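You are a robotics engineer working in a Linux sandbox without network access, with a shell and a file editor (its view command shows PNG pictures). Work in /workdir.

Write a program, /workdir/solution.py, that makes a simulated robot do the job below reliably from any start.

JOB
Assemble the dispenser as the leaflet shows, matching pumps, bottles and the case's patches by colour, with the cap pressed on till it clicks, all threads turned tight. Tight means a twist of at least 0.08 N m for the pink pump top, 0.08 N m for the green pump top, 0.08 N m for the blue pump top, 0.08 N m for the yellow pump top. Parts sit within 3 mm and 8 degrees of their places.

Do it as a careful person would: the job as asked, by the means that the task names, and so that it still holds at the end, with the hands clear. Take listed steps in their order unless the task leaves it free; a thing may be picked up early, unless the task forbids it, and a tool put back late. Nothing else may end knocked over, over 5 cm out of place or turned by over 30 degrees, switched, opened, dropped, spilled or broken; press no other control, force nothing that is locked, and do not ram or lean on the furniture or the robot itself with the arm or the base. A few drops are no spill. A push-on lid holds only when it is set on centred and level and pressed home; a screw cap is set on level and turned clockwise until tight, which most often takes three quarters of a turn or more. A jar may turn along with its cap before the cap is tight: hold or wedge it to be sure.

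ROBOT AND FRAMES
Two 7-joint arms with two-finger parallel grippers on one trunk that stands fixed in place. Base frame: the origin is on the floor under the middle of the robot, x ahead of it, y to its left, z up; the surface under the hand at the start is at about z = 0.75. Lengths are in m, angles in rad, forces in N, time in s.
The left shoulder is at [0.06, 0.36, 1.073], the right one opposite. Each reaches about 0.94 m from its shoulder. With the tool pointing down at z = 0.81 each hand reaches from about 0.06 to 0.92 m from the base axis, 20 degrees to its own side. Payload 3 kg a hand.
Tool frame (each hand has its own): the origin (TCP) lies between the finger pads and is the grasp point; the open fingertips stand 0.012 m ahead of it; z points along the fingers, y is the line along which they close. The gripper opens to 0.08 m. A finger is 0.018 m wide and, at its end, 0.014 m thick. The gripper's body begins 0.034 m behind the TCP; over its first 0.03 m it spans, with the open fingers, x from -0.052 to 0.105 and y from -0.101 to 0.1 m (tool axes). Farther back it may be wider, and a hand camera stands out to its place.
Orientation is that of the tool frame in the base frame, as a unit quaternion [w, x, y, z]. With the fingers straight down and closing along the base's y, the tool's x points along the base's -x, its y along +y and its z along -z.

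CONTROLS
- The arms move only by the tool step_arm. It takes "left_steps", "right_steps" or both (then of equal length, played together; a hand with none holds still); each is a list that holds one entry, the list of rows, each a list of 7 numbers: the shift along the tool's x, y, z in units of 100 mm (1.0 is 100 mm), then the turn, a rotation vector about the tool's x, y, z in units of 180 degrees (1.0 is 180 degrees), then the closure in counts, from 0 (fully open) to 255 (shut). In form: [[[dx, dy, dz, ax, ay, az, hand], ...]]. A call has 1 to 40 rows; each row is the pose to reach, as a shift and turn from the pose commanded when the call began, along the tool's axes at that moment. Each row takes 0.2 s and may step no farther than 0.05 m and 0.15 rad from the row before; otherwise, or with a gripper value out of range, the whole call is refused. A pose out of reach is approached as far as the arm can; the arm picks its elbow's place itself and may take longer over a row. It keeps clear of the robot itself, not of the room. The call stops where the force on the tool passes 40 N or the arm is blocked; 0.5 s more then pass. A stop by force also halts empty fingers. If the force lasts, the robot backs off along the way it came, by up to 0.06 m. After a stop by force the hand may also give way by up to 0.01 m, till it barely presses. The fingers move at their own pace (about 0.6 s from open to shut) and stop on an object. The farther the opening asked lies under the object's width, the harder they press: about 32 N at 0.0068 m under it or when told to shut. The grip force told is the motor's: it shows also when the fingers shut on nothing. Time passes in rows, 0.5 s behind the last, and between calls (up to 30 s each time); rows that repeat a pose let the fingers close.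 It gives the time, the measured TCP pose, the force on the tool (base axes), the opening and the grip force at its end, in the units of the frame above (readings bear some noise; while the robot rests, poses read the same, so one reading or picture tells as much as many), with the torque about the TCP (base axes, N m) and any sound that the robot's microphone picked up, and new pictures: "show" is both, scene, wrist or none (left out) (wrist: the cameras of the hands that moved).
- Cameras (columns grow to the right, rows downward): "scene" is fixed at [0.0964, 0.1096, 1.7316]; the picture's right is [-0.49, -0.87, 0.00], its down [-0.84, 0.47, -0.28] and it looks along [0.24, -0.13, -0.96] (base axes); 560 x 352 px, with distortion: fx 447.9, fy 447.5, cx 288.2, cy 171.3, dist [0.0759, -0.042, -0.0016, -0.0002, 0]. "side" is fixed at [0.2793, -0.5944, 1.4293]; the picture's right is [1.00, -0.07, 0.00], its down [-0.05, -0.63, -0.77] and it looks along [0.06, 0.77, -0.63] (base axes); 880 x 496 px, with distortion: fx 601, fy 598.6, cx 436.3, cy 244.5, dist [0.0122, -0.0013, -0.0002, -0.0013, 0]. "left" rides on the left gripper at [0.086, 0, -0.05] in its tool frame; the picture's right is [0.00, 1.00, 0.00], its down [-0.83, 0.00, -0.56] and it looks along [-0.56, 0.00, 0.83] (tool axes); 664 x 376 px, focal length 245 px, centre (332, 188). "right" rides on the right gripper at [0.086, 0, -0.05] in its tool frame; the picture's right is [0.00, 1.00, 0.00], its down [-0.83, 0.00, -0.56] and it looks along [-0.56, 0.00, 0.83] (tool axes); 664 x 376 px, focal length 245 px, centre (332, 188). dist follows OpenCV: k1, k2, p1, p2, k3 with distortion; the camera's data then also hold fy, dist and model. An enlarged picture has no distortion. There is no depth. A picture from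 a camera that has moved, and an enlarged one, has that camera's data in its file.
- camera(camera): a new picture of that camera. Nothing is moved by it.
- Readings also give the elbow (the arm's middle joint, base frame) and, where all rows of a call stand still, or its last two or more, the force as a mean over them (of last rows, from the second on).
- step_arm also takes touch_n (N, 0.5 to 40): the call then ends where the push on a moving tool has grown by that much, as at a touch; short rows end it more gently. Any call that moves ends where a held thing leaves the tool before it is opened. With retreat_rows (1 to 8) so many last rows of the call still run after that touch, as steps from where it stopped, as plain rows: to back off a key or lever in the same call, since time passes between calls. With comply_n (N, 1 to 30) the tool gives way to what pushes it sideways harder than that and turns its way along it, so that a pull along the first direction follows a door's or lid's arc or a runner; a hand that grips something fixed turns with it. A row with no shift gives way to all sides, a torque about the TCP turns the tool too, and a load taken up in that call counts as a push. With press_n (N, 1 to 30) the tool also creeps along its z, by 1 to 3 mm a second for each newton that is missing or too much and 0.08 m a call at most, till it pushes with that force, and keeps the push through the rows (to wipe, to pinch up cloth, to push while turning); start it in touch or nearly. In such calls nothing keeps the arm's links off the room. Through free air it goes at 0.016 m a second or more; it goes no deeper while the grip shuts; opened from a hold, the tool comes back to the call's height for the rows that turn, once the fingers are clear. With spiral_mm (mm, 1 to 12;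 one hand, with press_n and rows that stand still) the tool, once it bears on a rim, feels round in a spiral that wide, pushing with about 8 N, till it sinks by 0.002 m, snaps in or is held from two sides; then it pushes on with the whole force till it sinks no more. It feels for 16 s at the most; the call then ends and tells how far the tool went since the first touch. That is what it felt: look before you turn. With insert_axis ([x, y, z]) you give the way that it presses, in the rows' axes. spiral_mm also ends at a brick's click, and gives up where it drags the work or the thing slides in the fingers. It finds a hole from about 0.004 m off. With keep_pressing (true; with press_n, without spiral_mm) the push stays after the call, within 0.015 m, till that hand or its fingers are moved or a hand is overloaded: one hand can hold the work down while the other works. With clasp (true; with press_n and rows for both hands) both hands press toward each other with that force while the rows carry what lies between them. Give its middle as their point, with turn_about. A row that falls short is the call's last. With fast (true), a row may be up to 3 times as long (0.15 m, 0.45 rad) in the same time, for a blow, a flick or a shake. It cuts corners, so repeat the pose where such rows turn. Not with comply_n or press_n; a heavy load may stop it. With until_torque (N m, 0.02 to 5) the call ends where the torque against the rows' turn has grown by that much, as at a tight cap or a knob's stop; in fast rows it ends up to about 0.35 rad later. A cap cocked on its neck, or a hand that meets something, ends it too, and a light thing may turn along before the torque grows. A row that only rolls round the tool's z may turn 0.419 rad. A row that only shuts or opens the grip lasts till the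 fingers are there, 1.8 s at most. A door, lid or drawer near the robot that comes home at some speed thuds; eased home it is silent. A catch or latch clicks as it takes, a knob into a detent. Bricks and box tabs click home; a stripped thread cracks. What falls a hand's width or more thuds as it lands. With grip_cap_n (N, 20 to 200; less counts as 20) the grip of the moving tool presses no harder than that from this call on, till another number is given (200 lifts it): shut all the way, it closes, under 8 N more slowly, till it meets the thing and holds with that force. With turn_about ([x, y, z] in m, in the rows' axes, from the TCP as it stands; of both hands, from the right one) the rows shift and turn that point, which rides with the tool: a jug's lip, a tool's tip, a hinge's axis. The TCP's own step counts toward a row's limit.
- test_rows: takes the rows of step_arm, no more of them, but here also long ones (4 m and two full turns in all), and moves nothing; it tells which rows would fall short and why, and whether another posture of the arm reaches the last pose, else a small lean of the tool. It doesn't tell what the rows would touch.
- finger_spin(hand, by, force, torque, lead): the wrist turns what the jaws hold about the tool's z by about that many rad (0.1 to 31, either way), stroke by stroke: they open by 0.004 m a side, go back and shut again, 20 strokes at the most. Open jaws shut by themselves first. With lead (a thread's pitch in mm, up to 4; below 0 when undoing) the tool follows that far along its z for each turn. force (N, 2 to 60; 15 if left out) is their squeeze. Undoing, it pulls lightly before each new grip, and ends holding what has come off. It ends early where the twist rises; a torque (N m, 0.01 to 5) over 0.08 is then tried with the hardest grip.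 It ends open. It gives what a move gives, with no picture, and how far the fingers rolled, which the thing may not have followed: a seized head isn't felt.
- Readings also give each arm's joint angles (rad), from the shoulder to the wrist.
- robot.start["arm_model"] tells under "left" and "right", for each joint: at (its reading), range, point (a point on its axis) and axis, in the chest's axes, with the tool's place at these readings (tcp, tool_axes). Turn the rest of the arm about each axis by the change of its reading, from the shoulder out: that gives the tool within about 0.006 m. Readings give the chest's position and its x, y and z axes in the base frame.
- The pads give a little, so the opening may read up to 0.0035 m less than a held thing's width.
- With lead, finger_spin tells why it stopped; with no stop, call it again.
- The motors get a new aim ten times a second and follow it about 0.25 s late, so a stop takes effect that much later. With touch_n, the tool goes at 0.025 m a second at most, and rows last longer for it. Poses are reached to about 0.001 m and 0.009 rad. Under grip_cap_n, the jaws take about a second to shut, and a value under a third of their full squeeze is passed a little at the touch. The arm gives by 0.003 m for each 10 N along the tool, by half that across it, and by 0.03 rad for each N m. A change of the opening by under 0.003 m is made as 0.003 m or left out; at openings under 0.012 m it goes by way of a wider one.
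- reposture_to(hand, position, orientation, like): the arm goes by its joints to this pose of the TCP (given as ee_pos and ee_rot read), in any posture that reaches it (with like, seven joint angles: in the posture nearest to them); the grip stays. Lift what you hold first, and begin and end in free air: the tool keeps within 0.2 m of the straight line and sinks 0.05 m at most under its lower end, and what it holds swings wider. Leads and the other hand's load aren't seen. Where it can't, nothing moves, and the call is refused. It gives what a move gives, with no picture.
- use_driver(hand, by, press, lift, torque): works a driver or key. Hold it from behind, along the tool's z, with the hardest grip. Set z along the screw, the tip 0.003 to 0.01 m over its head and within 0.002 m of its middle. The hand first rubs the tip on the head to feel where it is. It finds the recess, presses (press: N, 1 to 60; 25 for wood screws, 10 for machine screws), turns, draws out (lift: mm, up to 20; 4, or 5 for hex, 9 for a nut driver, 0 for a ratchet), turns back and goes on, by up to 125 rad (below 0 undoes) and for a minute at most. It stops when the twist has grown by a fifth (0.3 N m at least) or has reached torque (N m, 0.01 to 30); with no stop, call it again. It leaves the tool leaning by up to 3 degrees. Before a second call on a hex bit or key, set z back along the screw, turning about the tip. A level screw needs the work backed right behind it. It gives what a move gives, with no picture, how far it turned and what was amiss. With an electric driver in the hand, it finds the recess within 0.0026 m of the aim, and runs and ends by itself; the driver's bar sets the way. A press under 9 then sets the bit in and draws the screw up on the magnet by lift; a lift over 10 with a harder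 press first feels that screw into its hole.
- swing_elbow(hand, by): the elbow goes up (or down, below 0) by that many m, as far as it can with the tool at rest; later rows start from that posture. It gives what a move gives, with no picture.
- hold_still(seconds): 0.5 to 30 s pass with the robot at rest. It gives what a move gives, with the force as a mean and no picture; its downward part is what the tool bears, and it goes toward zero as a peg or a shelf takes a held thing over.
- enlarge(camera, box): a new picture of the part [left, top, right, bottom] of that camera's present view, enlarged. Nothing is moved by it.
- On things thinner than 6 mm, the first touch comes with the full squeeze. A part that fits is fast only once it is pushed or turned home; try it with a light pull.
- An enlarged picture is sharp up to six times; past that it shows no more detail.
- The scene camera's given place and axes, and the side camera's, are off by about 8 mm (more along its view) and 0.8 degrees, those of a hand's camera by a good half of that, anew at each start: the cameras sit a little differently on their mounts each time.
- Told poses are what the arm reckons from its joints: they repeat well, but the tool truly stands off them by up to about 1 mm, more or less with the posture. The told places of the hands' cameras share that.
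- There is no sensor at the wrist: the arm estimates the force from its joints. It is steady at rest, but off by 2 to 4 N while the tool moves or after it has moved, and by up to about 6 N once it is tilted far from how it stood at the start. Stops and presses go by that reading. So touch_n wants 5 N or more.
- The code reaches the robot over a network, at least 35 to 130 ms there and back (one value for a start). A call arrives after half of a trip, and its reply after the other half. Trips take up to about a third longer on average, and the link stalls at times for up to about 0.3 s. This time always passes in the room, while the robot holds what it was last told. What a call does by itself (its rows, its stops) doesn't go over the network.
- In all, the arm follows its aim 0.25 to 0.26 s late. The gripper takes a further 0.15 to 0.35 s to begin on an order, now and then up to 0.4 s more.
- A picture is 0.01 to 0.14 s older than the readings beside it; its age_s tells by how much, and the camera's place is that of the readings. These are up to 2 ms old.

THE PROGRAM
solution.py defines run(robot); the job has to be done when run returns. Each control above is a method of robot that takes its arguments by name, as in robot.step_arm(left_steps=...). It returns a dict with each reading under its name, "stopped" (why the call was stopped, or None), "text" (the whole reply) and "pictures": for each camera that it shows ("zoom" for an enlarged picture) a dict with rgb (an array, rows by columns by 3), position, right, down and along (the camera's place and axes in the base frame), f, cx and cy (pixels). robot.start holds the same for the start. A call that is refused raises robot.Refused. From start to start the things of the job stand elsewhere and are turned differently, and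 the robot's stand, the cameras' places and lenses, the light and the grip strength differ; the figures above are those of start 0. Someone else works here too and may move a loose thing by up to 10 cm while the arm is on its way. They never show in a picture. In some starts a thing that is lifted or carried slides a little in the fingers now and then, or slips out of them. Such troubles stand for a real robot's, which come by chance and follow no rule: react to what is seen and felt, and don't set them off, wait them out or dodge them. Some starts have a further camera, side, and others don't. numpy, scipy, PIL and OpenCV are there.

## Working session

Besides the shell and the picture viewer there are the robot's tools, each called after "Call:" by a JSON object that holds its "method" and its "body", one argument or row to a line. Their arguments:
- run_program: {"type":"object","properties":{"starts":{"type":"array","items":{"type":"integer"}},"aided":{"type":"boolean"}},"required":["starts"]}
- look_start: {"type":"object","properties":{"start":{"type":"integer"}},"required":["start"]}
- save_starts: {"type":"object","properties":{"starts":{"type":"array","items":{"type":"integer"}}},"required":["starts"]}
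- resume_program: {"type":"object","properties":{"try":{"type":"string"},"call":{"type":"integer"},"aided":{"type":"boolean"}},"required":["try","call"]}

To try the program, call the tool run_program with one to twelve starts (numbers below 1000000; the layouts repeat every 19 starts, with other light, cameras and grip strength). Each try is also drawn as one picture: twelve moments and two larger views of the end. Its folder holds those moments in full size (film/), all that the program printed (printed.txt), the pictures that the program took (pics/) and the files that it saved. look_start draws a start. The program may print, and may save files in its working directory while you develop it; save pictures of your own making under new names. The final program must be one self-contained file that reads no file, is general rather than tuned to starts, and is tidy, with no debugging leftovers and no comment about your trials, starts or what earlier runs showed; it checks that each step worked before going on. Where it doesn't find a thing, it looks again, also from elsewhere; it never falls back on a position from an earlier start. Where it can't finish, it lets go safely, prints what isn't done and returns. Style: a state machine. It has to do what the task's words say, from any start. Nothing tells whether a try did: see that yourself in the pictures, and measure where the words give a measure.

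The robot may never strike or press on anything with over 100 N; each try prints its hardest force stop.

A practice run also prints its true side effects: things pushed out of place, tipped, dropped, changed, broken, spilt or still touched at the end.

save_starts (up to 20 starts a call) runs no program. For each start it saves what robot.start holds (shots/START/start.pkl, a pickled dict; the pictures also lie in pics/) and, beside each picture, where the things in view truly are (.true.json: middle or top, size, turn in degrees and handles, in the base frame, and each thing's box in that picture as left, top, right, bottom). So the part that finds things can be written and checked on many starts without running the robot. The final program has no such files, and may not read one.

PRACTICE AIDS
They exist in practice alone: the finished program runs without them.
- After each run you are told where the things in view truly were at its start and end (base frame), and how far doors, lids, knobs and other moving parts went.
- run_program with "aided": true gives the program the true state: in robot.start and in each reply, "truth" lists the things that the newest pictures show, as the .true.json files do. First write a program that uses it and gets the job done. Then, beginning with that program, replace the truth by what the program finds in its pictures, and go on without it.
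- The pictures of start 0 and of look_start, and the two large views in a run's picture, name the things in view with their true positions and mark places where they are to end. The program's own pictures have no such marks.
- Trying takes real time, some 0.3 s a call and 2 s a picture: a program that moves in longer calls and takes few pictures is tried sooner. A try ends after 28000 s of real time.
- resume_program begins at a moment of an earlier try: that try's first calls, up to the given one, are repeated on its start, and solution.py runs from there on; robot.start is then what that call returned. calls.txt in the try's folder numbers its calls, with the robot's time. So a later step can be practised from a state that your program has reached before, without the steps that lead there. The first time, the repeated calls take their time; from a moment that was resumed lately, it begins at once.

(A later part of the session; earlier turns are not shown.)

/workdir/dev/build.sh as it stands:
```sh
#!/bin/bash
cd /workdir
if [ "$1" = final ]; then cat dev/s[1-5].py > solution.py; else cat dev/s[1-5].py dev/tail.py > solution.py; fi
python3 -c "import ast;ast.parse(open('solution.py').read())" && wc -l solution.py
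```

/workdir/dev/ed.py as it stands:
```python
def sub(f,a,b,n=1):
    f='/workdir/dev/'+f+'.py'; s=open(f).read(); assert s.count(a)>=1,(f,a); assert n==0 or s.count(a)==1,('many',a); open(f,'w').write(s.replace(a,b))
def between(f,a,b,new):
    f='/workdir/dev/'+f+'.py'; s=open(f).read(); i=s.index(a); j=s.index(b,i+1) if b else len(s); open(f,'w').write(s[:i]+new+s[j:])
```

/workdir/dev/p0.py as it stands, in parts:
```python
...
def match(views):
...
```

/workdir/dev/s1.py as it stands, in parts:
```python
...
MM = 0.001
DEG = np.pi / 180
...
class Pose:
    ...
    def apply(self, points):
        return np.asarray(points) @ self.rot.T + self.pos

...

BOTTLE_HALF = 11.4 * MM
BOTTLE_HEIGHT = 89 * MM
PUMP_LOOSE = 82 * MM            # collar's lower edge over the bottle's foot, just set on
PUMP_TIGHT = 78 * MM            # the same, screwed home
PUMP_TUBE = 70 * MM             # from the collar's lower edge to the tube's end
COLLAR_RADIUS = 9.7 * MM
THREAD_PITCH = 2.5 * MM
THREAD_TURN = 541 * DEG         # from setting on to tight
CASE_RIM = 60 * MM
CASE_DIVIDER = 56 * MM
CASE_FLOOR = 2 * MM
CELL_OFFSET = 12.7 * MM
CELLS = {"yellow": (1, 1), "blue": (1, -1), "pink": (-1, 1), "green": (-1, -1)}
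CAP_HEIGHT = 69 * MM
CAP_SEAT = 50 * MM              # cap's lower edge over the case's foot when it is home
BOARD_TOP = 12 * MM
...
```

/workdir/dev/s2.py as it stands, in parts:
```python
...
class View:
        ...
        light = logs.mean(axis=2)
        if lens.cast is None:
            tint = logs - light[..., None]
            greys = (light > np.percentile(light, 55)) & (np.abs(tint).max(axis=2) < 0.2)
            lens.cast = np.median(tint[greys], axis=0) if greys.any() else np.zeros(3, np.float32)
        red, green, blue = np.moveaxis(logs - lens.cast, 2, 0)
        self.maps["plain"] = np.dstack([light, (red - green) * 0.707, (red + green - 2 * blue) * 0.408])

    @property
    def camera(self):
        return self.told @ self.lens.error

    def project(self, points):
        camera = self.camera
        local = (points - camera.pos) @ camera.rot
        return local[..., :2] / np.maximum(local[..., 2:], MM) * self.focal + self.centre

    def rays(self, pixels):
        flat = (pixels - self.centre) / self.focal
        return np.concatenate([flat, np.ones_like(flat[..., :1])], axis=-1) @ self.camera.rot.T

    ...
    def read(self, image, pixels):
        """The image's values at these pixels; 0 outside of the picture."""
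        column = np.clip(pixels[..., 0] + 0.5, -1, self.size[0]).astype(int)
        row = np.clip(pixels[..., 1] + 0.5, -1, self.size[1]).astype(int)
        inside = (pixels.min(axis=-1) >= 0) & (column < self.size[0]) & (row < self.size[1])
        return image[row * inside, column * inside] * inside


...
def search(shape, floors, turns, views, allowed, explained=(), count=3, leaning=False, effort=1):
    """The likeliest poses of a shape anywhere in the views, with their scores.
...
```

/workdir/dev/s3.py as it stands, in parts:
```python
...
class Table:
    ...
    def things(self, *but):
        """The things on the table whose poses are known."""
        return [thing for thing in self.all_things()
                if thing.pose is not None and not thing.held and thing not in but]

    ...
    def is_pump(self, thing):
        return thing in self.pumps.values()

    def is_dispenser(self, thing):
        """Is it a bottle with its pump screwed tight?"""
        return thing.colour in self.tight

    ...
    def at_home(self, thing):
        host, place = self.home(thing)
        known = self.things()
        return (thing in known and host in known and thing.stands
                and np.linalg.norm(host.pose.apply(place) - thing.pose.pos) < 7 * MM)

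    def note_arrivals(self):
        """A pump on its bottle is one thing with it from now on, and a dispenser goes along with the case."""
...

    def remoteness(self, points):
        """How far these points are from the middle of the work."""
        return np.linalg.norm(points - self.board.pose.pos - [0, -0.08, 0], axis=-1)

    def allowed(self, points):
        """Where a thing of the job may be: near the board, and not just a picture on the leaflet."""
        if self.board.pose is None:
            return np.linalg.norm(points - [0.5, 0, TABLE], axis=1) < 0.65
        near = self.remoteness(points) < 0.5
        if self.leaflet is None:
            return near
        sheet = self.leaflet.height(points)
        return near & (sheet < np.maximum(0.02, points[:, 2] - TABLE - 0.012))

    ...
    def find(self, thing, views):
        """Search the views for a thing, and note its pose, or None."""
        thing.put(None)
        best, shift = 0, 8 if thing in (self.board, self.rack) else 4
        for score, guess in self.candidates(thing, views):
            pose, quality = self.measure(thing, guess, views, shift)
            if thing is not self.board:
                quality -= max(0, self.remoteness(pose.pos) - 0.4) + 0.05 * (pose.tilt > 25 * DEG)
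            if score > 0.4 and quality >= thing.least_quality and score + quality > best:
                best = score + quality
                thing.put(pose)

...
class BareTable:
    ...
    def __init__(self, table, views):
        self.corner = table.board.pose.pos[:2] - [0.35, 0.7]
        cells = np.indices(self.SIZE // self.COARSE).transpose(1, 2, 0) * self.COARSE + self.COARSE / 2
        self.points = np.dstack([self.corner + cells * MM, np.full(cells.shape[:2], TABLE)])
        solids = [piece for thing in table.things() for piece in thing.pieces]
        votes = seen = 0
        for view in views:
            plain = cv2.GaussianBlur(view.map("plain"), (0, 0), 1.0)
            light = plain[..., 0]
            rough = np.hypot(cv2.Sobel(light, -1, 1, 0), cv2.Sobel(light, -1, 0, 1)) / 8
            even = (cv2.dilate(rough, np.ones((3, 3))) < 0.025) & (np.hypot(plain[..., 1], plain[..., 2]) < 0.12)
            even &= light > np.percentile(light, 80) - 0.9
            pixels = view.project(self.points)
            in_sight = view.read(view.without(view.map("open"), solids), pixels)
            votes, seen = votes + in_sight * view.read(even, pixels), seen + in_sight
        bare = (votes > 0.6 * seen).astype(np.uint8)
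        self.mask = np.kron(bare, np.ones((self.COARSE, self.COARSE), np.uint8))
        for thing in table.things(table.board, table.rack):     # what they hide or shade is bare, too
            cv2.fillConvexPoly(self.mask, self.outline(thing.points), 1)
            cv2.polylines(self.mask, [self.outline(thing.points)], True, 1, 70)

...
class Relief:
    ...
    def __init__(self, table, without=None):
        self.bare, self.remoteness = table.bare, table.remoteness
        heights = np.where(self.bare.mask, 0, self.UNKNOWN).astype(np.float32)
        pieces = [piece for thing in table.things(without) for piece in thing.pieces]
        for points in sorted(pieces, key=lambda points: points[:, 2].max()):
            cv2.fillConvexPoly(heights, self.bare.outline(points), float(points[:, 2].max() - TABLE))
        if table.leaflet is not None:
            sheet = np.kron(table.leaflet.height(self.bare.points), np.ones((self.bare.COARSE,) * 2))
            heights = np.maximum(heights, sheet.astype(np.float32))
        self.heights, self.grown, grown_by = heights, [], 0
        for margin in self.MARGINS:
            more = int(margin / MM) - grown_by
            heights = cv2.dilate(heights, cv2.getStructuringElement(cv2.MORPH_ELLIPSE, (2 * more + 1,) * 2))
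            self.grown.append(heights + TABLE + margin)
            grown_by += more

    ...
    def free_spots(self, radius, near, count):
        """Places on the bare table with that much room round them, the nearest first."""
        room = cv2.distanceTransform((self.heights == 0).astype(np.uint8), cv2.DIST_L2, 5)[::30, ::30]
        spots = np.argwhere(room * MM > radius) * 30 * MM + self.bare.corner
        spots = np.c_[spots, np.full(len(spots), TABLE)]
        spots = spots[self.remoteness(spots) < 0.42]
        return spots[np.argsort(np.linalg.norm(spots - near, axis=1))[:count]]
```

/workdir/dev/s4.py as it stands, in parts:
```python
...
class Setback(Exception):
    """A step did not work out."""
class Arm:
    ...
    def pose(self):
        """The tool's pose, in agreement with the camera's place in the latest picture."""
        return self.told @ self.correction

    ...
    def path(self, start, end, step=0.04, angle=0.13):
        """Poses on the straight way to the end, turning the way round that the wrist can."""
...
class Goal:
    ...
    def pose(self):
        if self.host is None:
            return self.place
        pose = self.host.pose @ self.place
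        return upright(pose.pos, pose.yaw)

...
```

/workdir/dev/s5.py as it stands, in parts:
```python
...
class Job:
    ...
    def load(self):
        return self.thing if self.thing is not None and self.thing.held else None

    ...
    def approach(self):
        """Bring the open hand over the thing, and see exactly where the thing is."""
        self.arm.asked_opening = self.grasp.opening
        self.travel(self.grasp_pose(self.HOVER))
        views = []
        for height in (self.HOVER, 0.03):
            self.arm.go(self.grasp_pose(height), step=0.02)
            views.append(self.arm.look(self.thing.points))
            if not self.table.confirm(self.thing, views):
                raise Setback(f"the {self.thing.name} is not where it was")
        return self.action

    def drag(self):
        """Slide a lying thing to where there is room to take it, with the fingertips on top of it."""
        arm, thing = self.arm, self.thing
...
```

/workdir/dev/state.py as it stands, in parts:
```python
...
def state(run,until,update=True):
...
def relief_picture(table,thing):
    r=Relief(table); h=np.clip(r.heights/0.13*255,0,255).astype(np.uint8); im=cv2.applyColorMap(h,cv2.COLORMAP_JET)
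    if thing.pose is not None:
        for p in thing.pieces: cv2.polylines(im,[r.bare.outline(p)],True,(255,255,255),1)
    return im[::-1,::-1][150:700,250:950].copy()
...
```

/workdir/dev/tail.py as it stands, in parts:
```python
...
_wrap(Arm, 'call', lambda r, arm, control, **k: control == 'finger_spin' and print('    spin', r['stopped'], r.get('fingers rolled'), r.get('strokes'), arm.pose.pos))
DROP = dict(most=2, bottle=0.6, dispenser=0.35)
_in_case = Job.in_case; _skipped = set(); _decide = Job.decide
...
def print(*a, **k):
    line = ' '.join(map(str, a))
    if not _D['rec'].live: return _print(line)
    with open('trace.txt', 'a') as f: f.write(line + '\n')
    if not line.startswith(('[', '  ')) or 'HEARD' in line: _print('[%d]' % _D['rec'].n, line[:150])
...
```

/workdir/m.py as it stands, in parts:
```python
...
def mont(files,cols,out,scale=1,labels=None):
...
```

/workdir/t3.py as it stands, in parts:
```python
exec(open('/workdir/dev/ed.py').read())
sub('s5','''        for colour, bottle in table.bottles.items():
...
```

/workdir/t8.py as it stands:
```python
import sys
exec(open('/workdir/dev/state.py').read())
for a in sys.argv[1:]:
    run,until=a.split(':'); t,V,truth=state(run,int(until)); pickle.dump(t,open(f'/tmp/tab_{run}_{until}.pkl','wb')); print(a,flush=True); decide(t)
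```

```bash
cd /workdir; cat o1.txt o2.txt; ls runs/023_start194; ls runs/023_start194/pics | wc -l; grep -n "" runs/023_start194/calls.txt | sed -n 255,345p | cut -c1-110
```

```text
022_start136:92
calls.txt
film
film.png
pics
printed.txt
solution.py
256
255:255 501.3 s step_arm
256:256 501.5 s camera
257:257 503.0 s step_arm
258:258 504.1 s step_arm
259:259 505.2 s step_arm
260:260 506.3 s step_arm
261:261 509.6 s step_arm
262:262 511.0 s step_arm
263:263 512.9 s step_arm
264:264 513.4 s enlarge
265:265 514.0 s test_rows
266:266 518.6 s step_arm
267:267 519.8 s step_arm
268:268 520.9 s step_arm
269:269 521.1 s enlarge
270:270 522.7 s step_arm
271:271 523.0 s enlarge
272:272 524.3 s step_arm
273:273 526.4 s step_arm
274:274 528.1 s step_arm
275:275 530.3 s step_arm
276:276 530.5 s enlarge
277:277 536.3 s step_arm
278:278 537.8 s step_arm
279:279 539.0 s step_arm
280:280 539.2 s enlarge
281:281 540.5 s step_arm
282:282 544.1 s step_arm
283:283 544.3 s enlarge
284:284 545.6 s step_arm
285:285 546.8 s step_arm
286:286 547.9 s step_arm
287:287 549.0 s step_arm
288:288 551.4 s step_arm
289:289 552.6 s step_arm
290:290 554.1 s step_arm
291:291 556.0 s step_arm
292:292 556.2 s enlarge
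293:293 560.2 s step_arm
294:294 561.4 s step_arm
295:295 561.6 s enlarge
296:296 563.3 s step_arm
297:297 563.5 s enlarge
298:298 565.1 s step_arm
299:299 566.8 s step_arm
300:300 603.8 s finger_spin
301:301 605.6 s step_arm
302:302 607.2 s step_arm
303:303 608.1 s test_rows
304:304 610.5 s step_arm
305:305 611.6 s step_arm
306:306 611.9 s enlarge
307:307 613.4 s step_arm
308:308 613.6 s enlarge
309:309 614.9 s step_arm
310:310 616.7 s step_arm
311:311 618.4 s step_arm
312:312 619.8 s step_arm
313:313 621.0 s enlarge
314:314 624.7 s step_arm
315:315 625.9 s step_arm
316:316 626.1 s enlarge
317:317 627.5 s step_arm
318:318 628.7 s step_arm
319:319 632.2 s step_arm
320:320 632.5 s enlarge
321:321 634.0 s step_arm
322:322 638.4 s step_arm
323:323 640.1 s step_arm
324:324 642.1 s step_arm
325:325 642.4 s enlarge
326:326 643.1 s test_rows
327:327 649.4 s step_arm
328:328 650.8 s step_arm
329:329 651.9 s step_arm
330:330 652.2 s enlarge
331:331 654.0 s step_arm
332:332 654.3 s enlarge
333:333 656.0 s step_arm
334:334 657.8 s step_arm
335:335 659.2 s step_arm
336:336 662.0 s step_arm
337:337 662.2 s enlarge
338:338 664.4 s step_arm
339:339 665.5 s step_arm
340:340 665.8 s enlarge
341:341 669.1 s step_arm
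342:342 672.1 s step_arm
343:343 672.7 s camera
344:344 673.0 s enlarge
345:345 675.9 s step_arm
```

View /workdir/runs/023_start194/film.png

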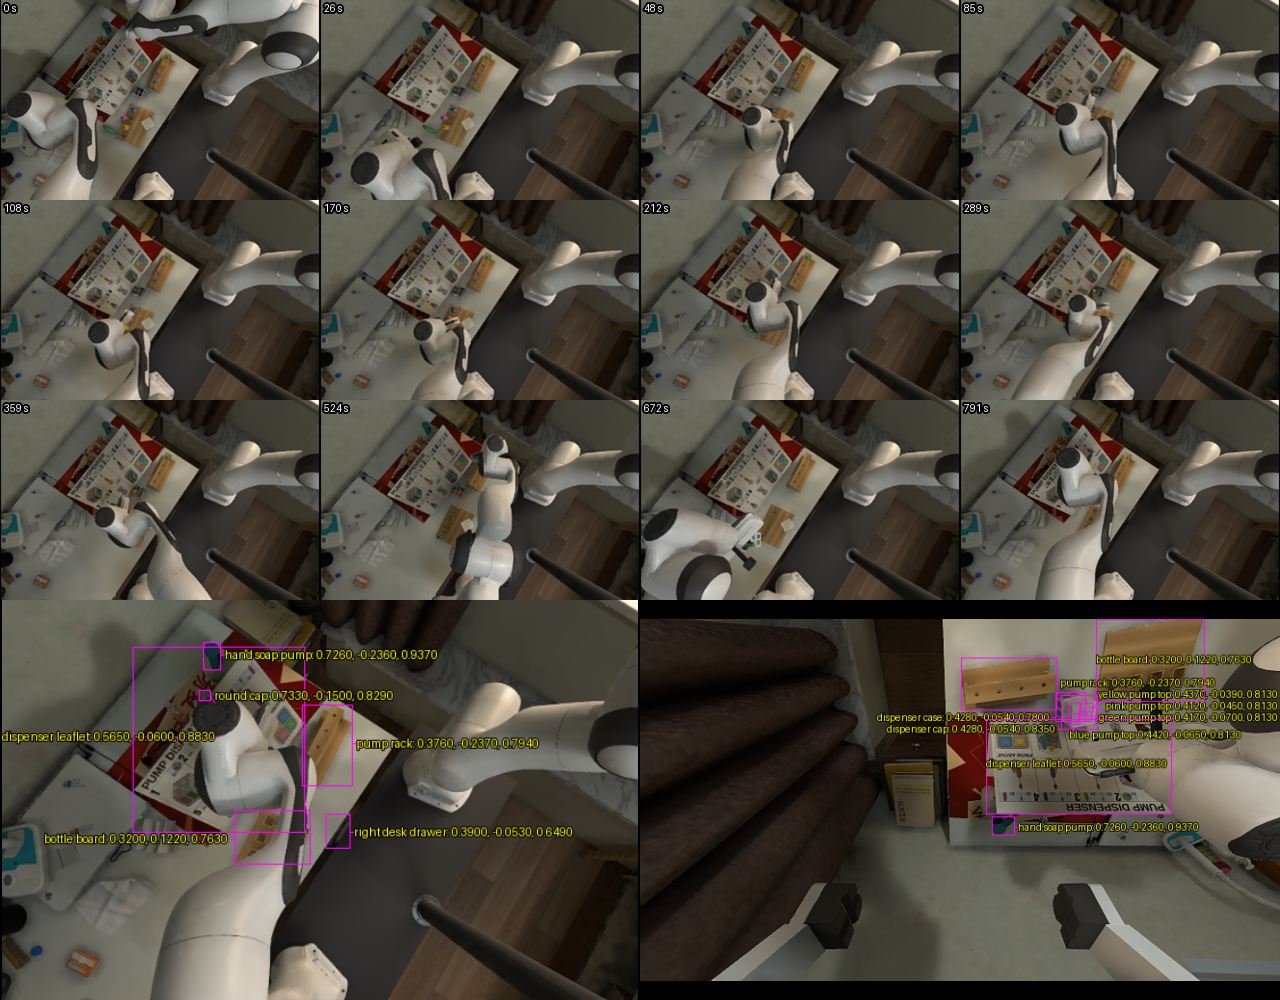

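```bash
cd /workdir; ps aux | grep t8 | head; cat o1.txt o2.txt; ls runs/023_start194/pics | tail -75 | tr '\n' ' '; sed -n 345,419p runs/023_start194/calls.txt | awk '{printf "%s:%s ",$1,$4}'; cat m.py
```

```text
agent      620  0.0  0.0   4320  2680 ?        S    02:12   0:00 grep t8
022_start136:92
375_zoom.png 380_zoom.json 380_zoom.png 383_zoom.json 383_zoom.png 387_left.json 387_left.png 388_zoom.json 388_zoom.png 390_left.json 390_left.png 391_zoom.json 391_zoom.png 393_left.json 393_left.png 394_zoom.json 394_zoom.png 396_left.json 396_left.png 397_zoom.json 397_zoom.png 399_left.json 399_left.png 400_zoom.json 400_zoom.png 402_left.json 402_left.png 403_zoom.json 403_zoom.png 406_left.json 406_left.png 407_zoom.json 407_zoom.png 410_left.json 410_left.png 411_zoom.json 411_zoom.png 413_left.json 413_left.png 414_zoom.json 414_zoom.png 416_zoom.json 416_zoom.png 419_zoom.json 419_zoom.png 425_zoom.json 425_zoom.png 429_left.json 429_left.png 430_zoom.json 430_zoom.png 432_left.json 432_left.png 433_zoom.json 433_zoom.png 435_left.json 435_left.png 436_zoom.json 436_zoom.png 439_left.json 439_left.png 440_zoom.json 440_zoom.png 445_zoom.json 445_zoom.png 447_zoom.json 447_zoom.png 452_zoom.json 452_zoom.png 455_zoom.json 455_zoom.png 458_zoom.json 458_zoom.png 465_zoom.json 465_zoom.png 345:step_arm 346:camera 347:enlarge 348:step_arm 349:camera 350:enlarge 351:step_arm 352:camera 353:enlarge 354:step_arm 355:camera 356:enlarge 357:step_arm 358:camera 359:enlarge 360:step_arm 361:step_arm 362:camera 363:enlarge 364:step_arm 365:camera 366:enlarge 367:step_arm 368:camera 369:enlarge 370:step_arm 371:enlarge 372:step_arm 373:step_arm 374:enlarge 375:step_arm 376:step_arm 377:step_arm 378:step_arm 379:step_arm 380:enlarge 381:step_arm 382:step_arm 383:step_arm 384:camera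 385:enlarge 386:step_arm 387:camera 388:enlarge 389:step_arm 390:camera 391:enlarge 392:step_arm 393:camera 394:enlarge 395:test_rows 396:step_arm 397:step_arm 398:step_arm 399:enlarge 400:step_arm 401:enlarge 402:step_arm 403:step_arm 404:step_arm 405:step_arm 406:enlarge 407:step_arm 408:step_arm 409:enlarge 410:step_arm 411:step_arm 412:enlarge 413:step_arm 414:step_arm 415:step_arm 416:step_arm 417:step_arm 418:enlarge 419:step_arm import cv2,numpy as np,sys
def mont(files,cols,out,scale=1,labels=None):
    ims=[cv2.imread(f) if isinstance(f,str) else f for f in files]
    ims=[cv2.resize(i,None,fx=scale,fy=scale,interpolation=cv2.INTER_CUBIC if scale>1 else cv2.INTER_AREA) for i in ims]
    h=max(i.shape[0] for i in ims);w=max(i.shape[1] for i in ims)
    rows=(len(ims)+cols-1)//cols
    M=np.zeros((rows*h,cols*w,3),np.uint8)
    for k,i in enumerate(ims):
        r,c=divmod(k,cols);M[r*h:r*h+i.shape[0],c*w:c*w+i.shape[1]]=i
        cv2.putText(M,str(labels[k] if labels else k),(c*w+3,r*h+16),0,0.55,(0,255,255),2)
    cv2.imwrite(out,M)
```

```bash
cd /workdir; export OMP_NUM_THREADS=1 OPENBLAS_NUM_THREADS=1; (python3 t8.py 022_start135:174 022_start135:107 022_start145:88 > o1.txt 2>&1 &); (python3 t8.py 022_start136:92 022_start143:381 > o2.txt 2>&1 &); python3 - <<'EOF'
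import glob
from m import mont
f=sorted(glob.glob('runs/023_start194/pics/*.png'))
n=[x.split('/')[-1] for x in f]; 
sel=[x for x in f if 355<=int(x.split('/')[-1][:3])<=391]
print([x.split('/')[-1] for x in sel])
mont(sel[:12],3,'v.png',0.62,[x.split('/')[-1] for x in sel[:12]])
EOF
```

```text
['355_zoom.png', '358_zoom.png', '362_zoom.png', '368_zoom.png', '373_zoom.png', '375_zoom.png', '380_zoom.png', '383_zoom.png', '387_left.png', '388_zoom.png', '390_left.png', '391_zoom.png']
```

View /workdir/v.png

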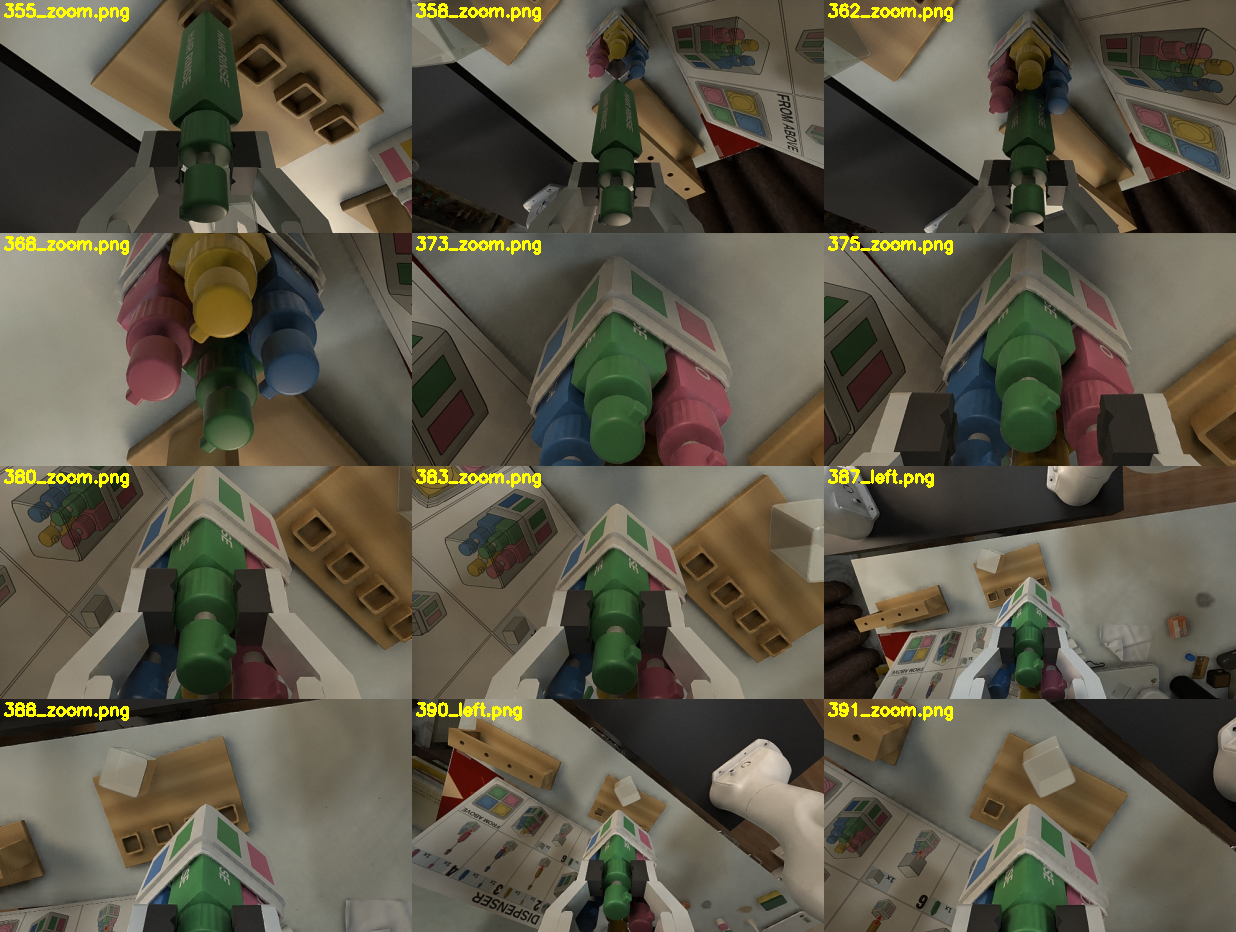

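```bash
cd /workdir; python3 - <<'EOF'
import glob,re,numpy as np
rows=[]
for f in sorted(glob.glob('runs/02[0-2]_*/trace.txt')+glob.glob('runs/01[89]_*/trace.txt')):
    L=open(f).read().splitlines()
    for i,l in enumerate(L):
        m=re.match(r'\[(\d+).*check: move the (\w+) (bottle to the case|pump)',l)
        if m and 'measure' in L[i+1]:
            q=float(re.search(r'q ([\d.]+)',L[i+1])[1]); mv=np.array(re.search(r'moved \[([^\]]*)\]',L[i+1])[1].split(),float)
            e=re.search(r'ERR \[([^\]]*)\]',L[i+1]); t=re.search(r' t([\d.]+)',L[i+1])[1]
            rows.append((m[3],np.linalg.norm(mv),f.split('/')[1],m[1],m[2],q,mv,e and e[1],t))
for kind in ('bottle to the case','pump'):
    R=sorted([r for r in rows if r[0]==kind],key=lambda r:-r[1]); print(kind,len(R),'q pct',np.percentile([r[5] for r in R],[0,2,10,50]))
    for r in R[:12]: print('  ',r[2:],)
    print('  low q',[(r[2],r[3],r[4],r[5]) for r in sorted(R,key=lambda r:r[5])[:8]])
EOF
grep -n "at_home" dev/s*.py; cat o1.txt o2.txt
```

```text
bottle to the case 125 q pct [0.24   0.6848 0.77   0.86  ]
   ('022_start143', '380', 'green', 0.69, array([-0.6,  7.2, -2. ]), ' 2.5  1.5 -2.5', '0.0')
   ('022_start143', '114', 'yellow', 0.84, array([ 0.2, -6.4,  0. ]), '-0.1  0.4 -0.5', '1.8')
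   ('021_start128', '381', 'blue', 0.82, array([-0.5,  4.6, -2. ]), '-3.3  3.5 -2.5', '0.0')
   ('022_start151', '89', 'yellow', 0.86, array([ 4.3,  0.1, -2. ]), ' 3.  -0.5 -2.5', '0.0')
   ('020_start107', '84', 'yellow', 0.87, array([ 4.2,  0.7, -2. ]), ' 3.8  0.2 -2.5', '0.0')
   ('020_start102', '216', 'pink', 0.87, array([-2.1, -3.9,  1.4]), ' 0.6 -0.6  0.9', '0.4')
   ('018_start28', '153', 'yellow', 0.91, array([ 4. , -1.2, -2. ]), ' 2.7  1.9 -2.5', '0.0')
   ('022_start136', '421', 'green', 0.64, array([-0.1,  3.7, -2. ]), ' 2.3  0.3 -2.5', '0.0')
   ('019_start36', '120', 'yellow', 0.94, array([ 3.4,  0.9, -2. ]), ' 2.1  0.6 -2.5', '0.0')
   ('022_start134', '178', 'blue', 0.68, array([ 0.1, -3.5, -2. ]), ' 0.2 -5.  -2.5', '0.0')
   ('022_start145', '231', 'yellow', 0.87, array([-0.1,  0.6, -3.9]), ' 1.1 -0.6 -3.2', '88.3')
   ('022_start145', '181', 'yellow', 0.89, array([ 0.3, -0.1, -3.9]), ' 0.6 -1.1 -2.9', '88.0')
  low q [('018_start32', '163', 'blue', 0.24), ('022_start136', '421', 'green', 0.64), ('022_start134', '178', 'blue', 0.68), ('022_start143', '380', 'green', 0.69), ('022_start139', '132', 'yellow', 0.7), ('020_start108', '157', 'blue', 0.73), ('019_start20', '166', 'yellow', 0.73), ('020_start104', '345', 'green', 0.75)]
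pump 127 q pct [0.42 0.54 0.59 0.64]
   ('021_start114', '91', 'yellow', 0.84, array([-4.7,  5.1,  0.3]), '-0.3  0.1  0.1', '90.3')
   ('021_start119', '251', 'blue', 0.92, array([-6.5,  0.3,  0.4]), '-0.5 -0.9  0.1', '90.0')
   ('021_start128', '321', 'blue', 0.91, array([ 0.3, -6.4,  0.6]), '-1.6 -1.2  0.2', '89.9')
   ('018_start63', '43', 'yellow', 0.42, array([ 0.2, -2.1,  2.3]), ' 0.5 -5.4 -5.7', '2.1')
   ('021_start128', '344', 'blue', 0.69, array([0. , 2. , 0.6]), '-1.9  1.3  0.1', '0.8')
   ('020_start107', '271', 'green', 0.59, array([-1.3, -1.1,  0.4]), '-0.   1.1 -0.1', '1.2')
   ('021_start128', '148', 'yellow', 0.62, array([0.3, 1. , 1.3]), '-0.8 -1.  -0.4', '0.8')
   ('022_start151', '55', 'yellow', 0.67, array([-1.6, -0.3, -0. ]), '-1.2 -0.2 -0.5', '1.3')
   ('022_start145', '396', 'pink', 0.67, array([-1.2, -0.9,  0.4]), ' 0.2 -0.9 -0.1', '1.0')
   ('018_start63', '308', 'green', 0.66, array([1.5, 0.2, 0.3]), ' 0.4  0.8 -0.2', '0.7')
   ('020_start104', '112', 'yellow', 0.64, array([ 1.4, -0.1,  0.6]), ' 0.1 -1.3  0.1', '1.2')
   ('022_start145', '499', 'green', 0.68, array([-1.4, -0.3,  0.3]), '-0.4 -0.5 -0.2', '1.0')
  low q [('018_start63', '43', 'yellow', 0.42), ('021_start119', '73', 'yellow', 0.53), ('018_start32', '66', 'yellow', 0.54), ('021_start114', '124', 'yellow', 0.54), ('019_start24', '220', 'pink', 0.54), ('020_start105', '162', 'pink', 0.54), ('022_start139', '290', 'green', 0.55), ('018_start22', '164', 'pink', 0.57)]
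dev/s3.py:87:    def at_home(self, thing):
dev/s3.py:97:            if pump is not None and self.at_home(pump):
dev/s3.py:102:            elif self.is_dispenser(bottle) and self.at_home(bottle):
dev/s3.py:224:        at_home = [(0.5, host.pose @ Pose(place))] if thing.handled and host.pose is not None else []
dev/s3.py:226:            return at_home + self.cap_candidates(views)
dev/s3.py:242:        return at_home + likely
```

```bash
cd /workdir; cat > e.py <<'EOF'
exec(open('/workdir/dev/ed.py').read())
sub('s3','''        known = self.things()
        return (thing in known and host in known and thing.stands
                and np.linalg.norm(host.pose.apply(place) - thing.pose.pos) < 7 * MM)''','''        known = self.things()
        near = 7 * MM if self.is_pump(thing) else CELL_OFFSET       # the case slides a little as it takes a bottle
        return (thing in known and host in known and thing.stands
                and np.linalg.norm(host.pose.apply(place) - thing.pose.pos) < near)''')
sub('s5','''                raise Setback(f"the {self.thing.name} is not where it was")
        return self.action''','''                raise Setback(f"the {self.thing.name} is not where it was")
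        if self.table.is_dispenser(self.thing) and self.table.at_home(self.thing):
            self.table.note_arrivals()
            return self.decide
        return self.action''')
for n in ('BOTTLE_HALF = 11.4 * MM\n','BOTTLE_HEIGHT = 89 * MM\n','COLLAR_RADIUS = 9.7 * MM\n','CASE_DIVIDER = 56 * MM\n','CAP_HEIGHT = 69 * MM\n'): sub('s1',n,'')
EOF
python3 e.py; sleep 120; cat o1.txt o2.txt; ps aux | grep t8 | head -3; free -m
```

```text
022_start135:174
   SETBACK there is no way to get at the yellow bottle 0.8s
022_start135:107
022_start136:92
agent      782  0.0  0.0   4320  2660 ?        S    02:15   0:00 grep t8
               total        used        free      shared  buff/cache   available
Mem:            3984        1198        2510          13         508        2786
Swap:              0           0           0
```

```bash
cd /workdir; sleep 45; cat o1.txt o2.txt; cat > t9.py <<'EOF'
exec(open('/workdir/dev/state.py').read())
ims=[]
for n in ('022_start135_107','022_start135_174','022_start136_92','022_start145_88'):
    if not os.path.exists(f'/tmp/tab_{n}.pkl'): continue
    t=pickle.load(open(f'/tmp/tab_{n}.pkl','rb')); th=t.bottles['yellow']; print(n,th.pose.pos,th.pose.axis)
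    ims.append(relief_picture(t,th))
mont(ims,2,'v.png',0.9)
EOF
python3 t9.py
```

```text
022_start135:174
   SETBACK there is no way to get at the yellow bottle 0.8s
022_start135:107
022_start136:92
   SETBACK there is no way to get at the yellow bottle 6.1s
022_start143:381
   move the green bottle grip grasp [-5.  0. 12.] yaw -8 lean 11 -> yaw -90 lean 11 (array([0.4368, 0.4203, 0.7614]), 90) 0.022600000000000002 0.3s
022_start135_107 [0.4638 0.1485 0.7664] [ 0.0534 -0.9985  0.0105]
022_start135_174 [0.4645 0.1487 0.7646] [ 0.0447 -0.9984  0.0358]
022_start136_92 [ 0.5476 -0.0929  0.7619] [-0.5756 -0.8146  0.0717]
022_start145_88 [0.5152 0.0361 0.7614] [-0.845   0.5348  0.    ]
```

View /workdir/v.png

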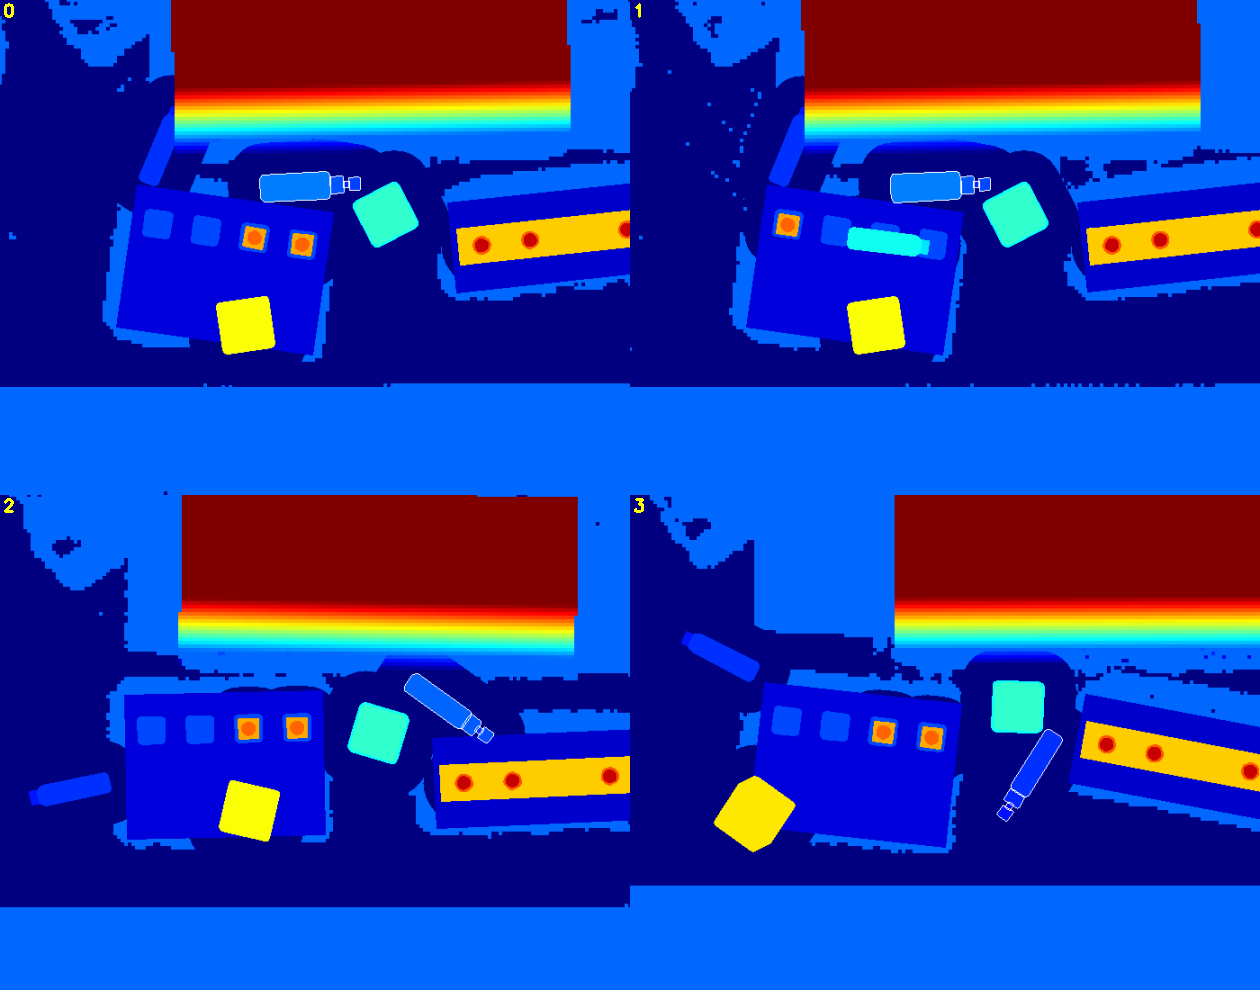

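```bash
cd /workdir; grep -n "remoteness" dev/s*.py; cat > e.py <<'EOF'
exec(open('/workdir/dev/ed.py').read())
sub('s1','THREAD_TURN = 541 * DEG','THREAD_TURN = 538 * DEG')
sub('s3','''    def remoteness(self, points):
        """How far these points are from the middle of the work."""
        return np.linalg.norm(points - self.board.pose.pos - [0, -0.08, 0], axis=-1)
''','''    @property
    def middle(self):
        """The middle of the work."""
        return self.board.pose.pos - Y * 0.08
''')
sub('s3','near = self.remoteness(points) < 0.5','near = np.linalg.norm(points - self.middle, axis=1) < 0.5')
sub('s3','quality -= max(0, self.remoteness(pose.pos) - 0.4) + 0.05','quality -= max(0, np.linalg.norm(pose.pos - self.middle) - 0.4) + 0.05')
sub('s3','''        self.corner = table.board.pose.pos[:2] - [0.35, 0.7]
''','''        self.middle, self.corner = table.middle, table.middle[:2] - [0.35, 0.62]
''')
sub('s3','self.bare, self.remoteness = table.bare, table.remoteness','self.bare = table.bare')
sub('s3','spots = spots[self.remoteness(spots) < 0.42]','spots = spots[np.linalg.norm(spots - self.bare.middle, axis=1) < 0.42]')
sub('tail','DROP = dict(most=2, bottle=0.6, dispenser=0.35)','DROP = {}')
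EOF
python3 e.py; grep -n "remoteness" dev/s*.py; grep -n "allowed" dev/s2.py; dev/build.sh; export OMP_NUM_THREADS=1 OPENBLAS_NUM_THREADS=1; python3 t8.py 022_start143:381 022_start145:88
```

```text
dev/s3.py:119:    def remoteness(self, points):
dev/s3.py:127:        near = self.remoteness(points) < 0.5
dev/s3.py:192:                quality -= max(0, self.remoteness(pose.pos) - 0.4) + 0.05 * (pose.tilt > 25 * DEG)
dev/s3.py:307:        self.bare, self.remoteness = table.bare, table.remoteness
dev/s3.py:342:        spots = spots[self.remoteness(spots) < 0.42]
189:def search(shape, floors, turns, views, allowed, explained=(), count=3, leaning=False, effort=1):
218:        keep = allowed(places + rotations @ anchors[0][1].mean(axis=0))
2197 solution.py
022_start143:381
   move the green bottle grip grasp [-5.  0. 12.] yaw -8 lean 11 -> yaw -90 lean 11 (array([0.4368, 0.4203, 0.7614]), 90) 0.022600000000000002 0.3s
022_start145:88
   move the yellow bottle to the case drag grasp [-23.   0.  66.] yaw -62 lean 0 -> yaw -62 lean 0 (array([0.4979, 0.0261, 0.7614]), 90) 0.0 4.0s
```

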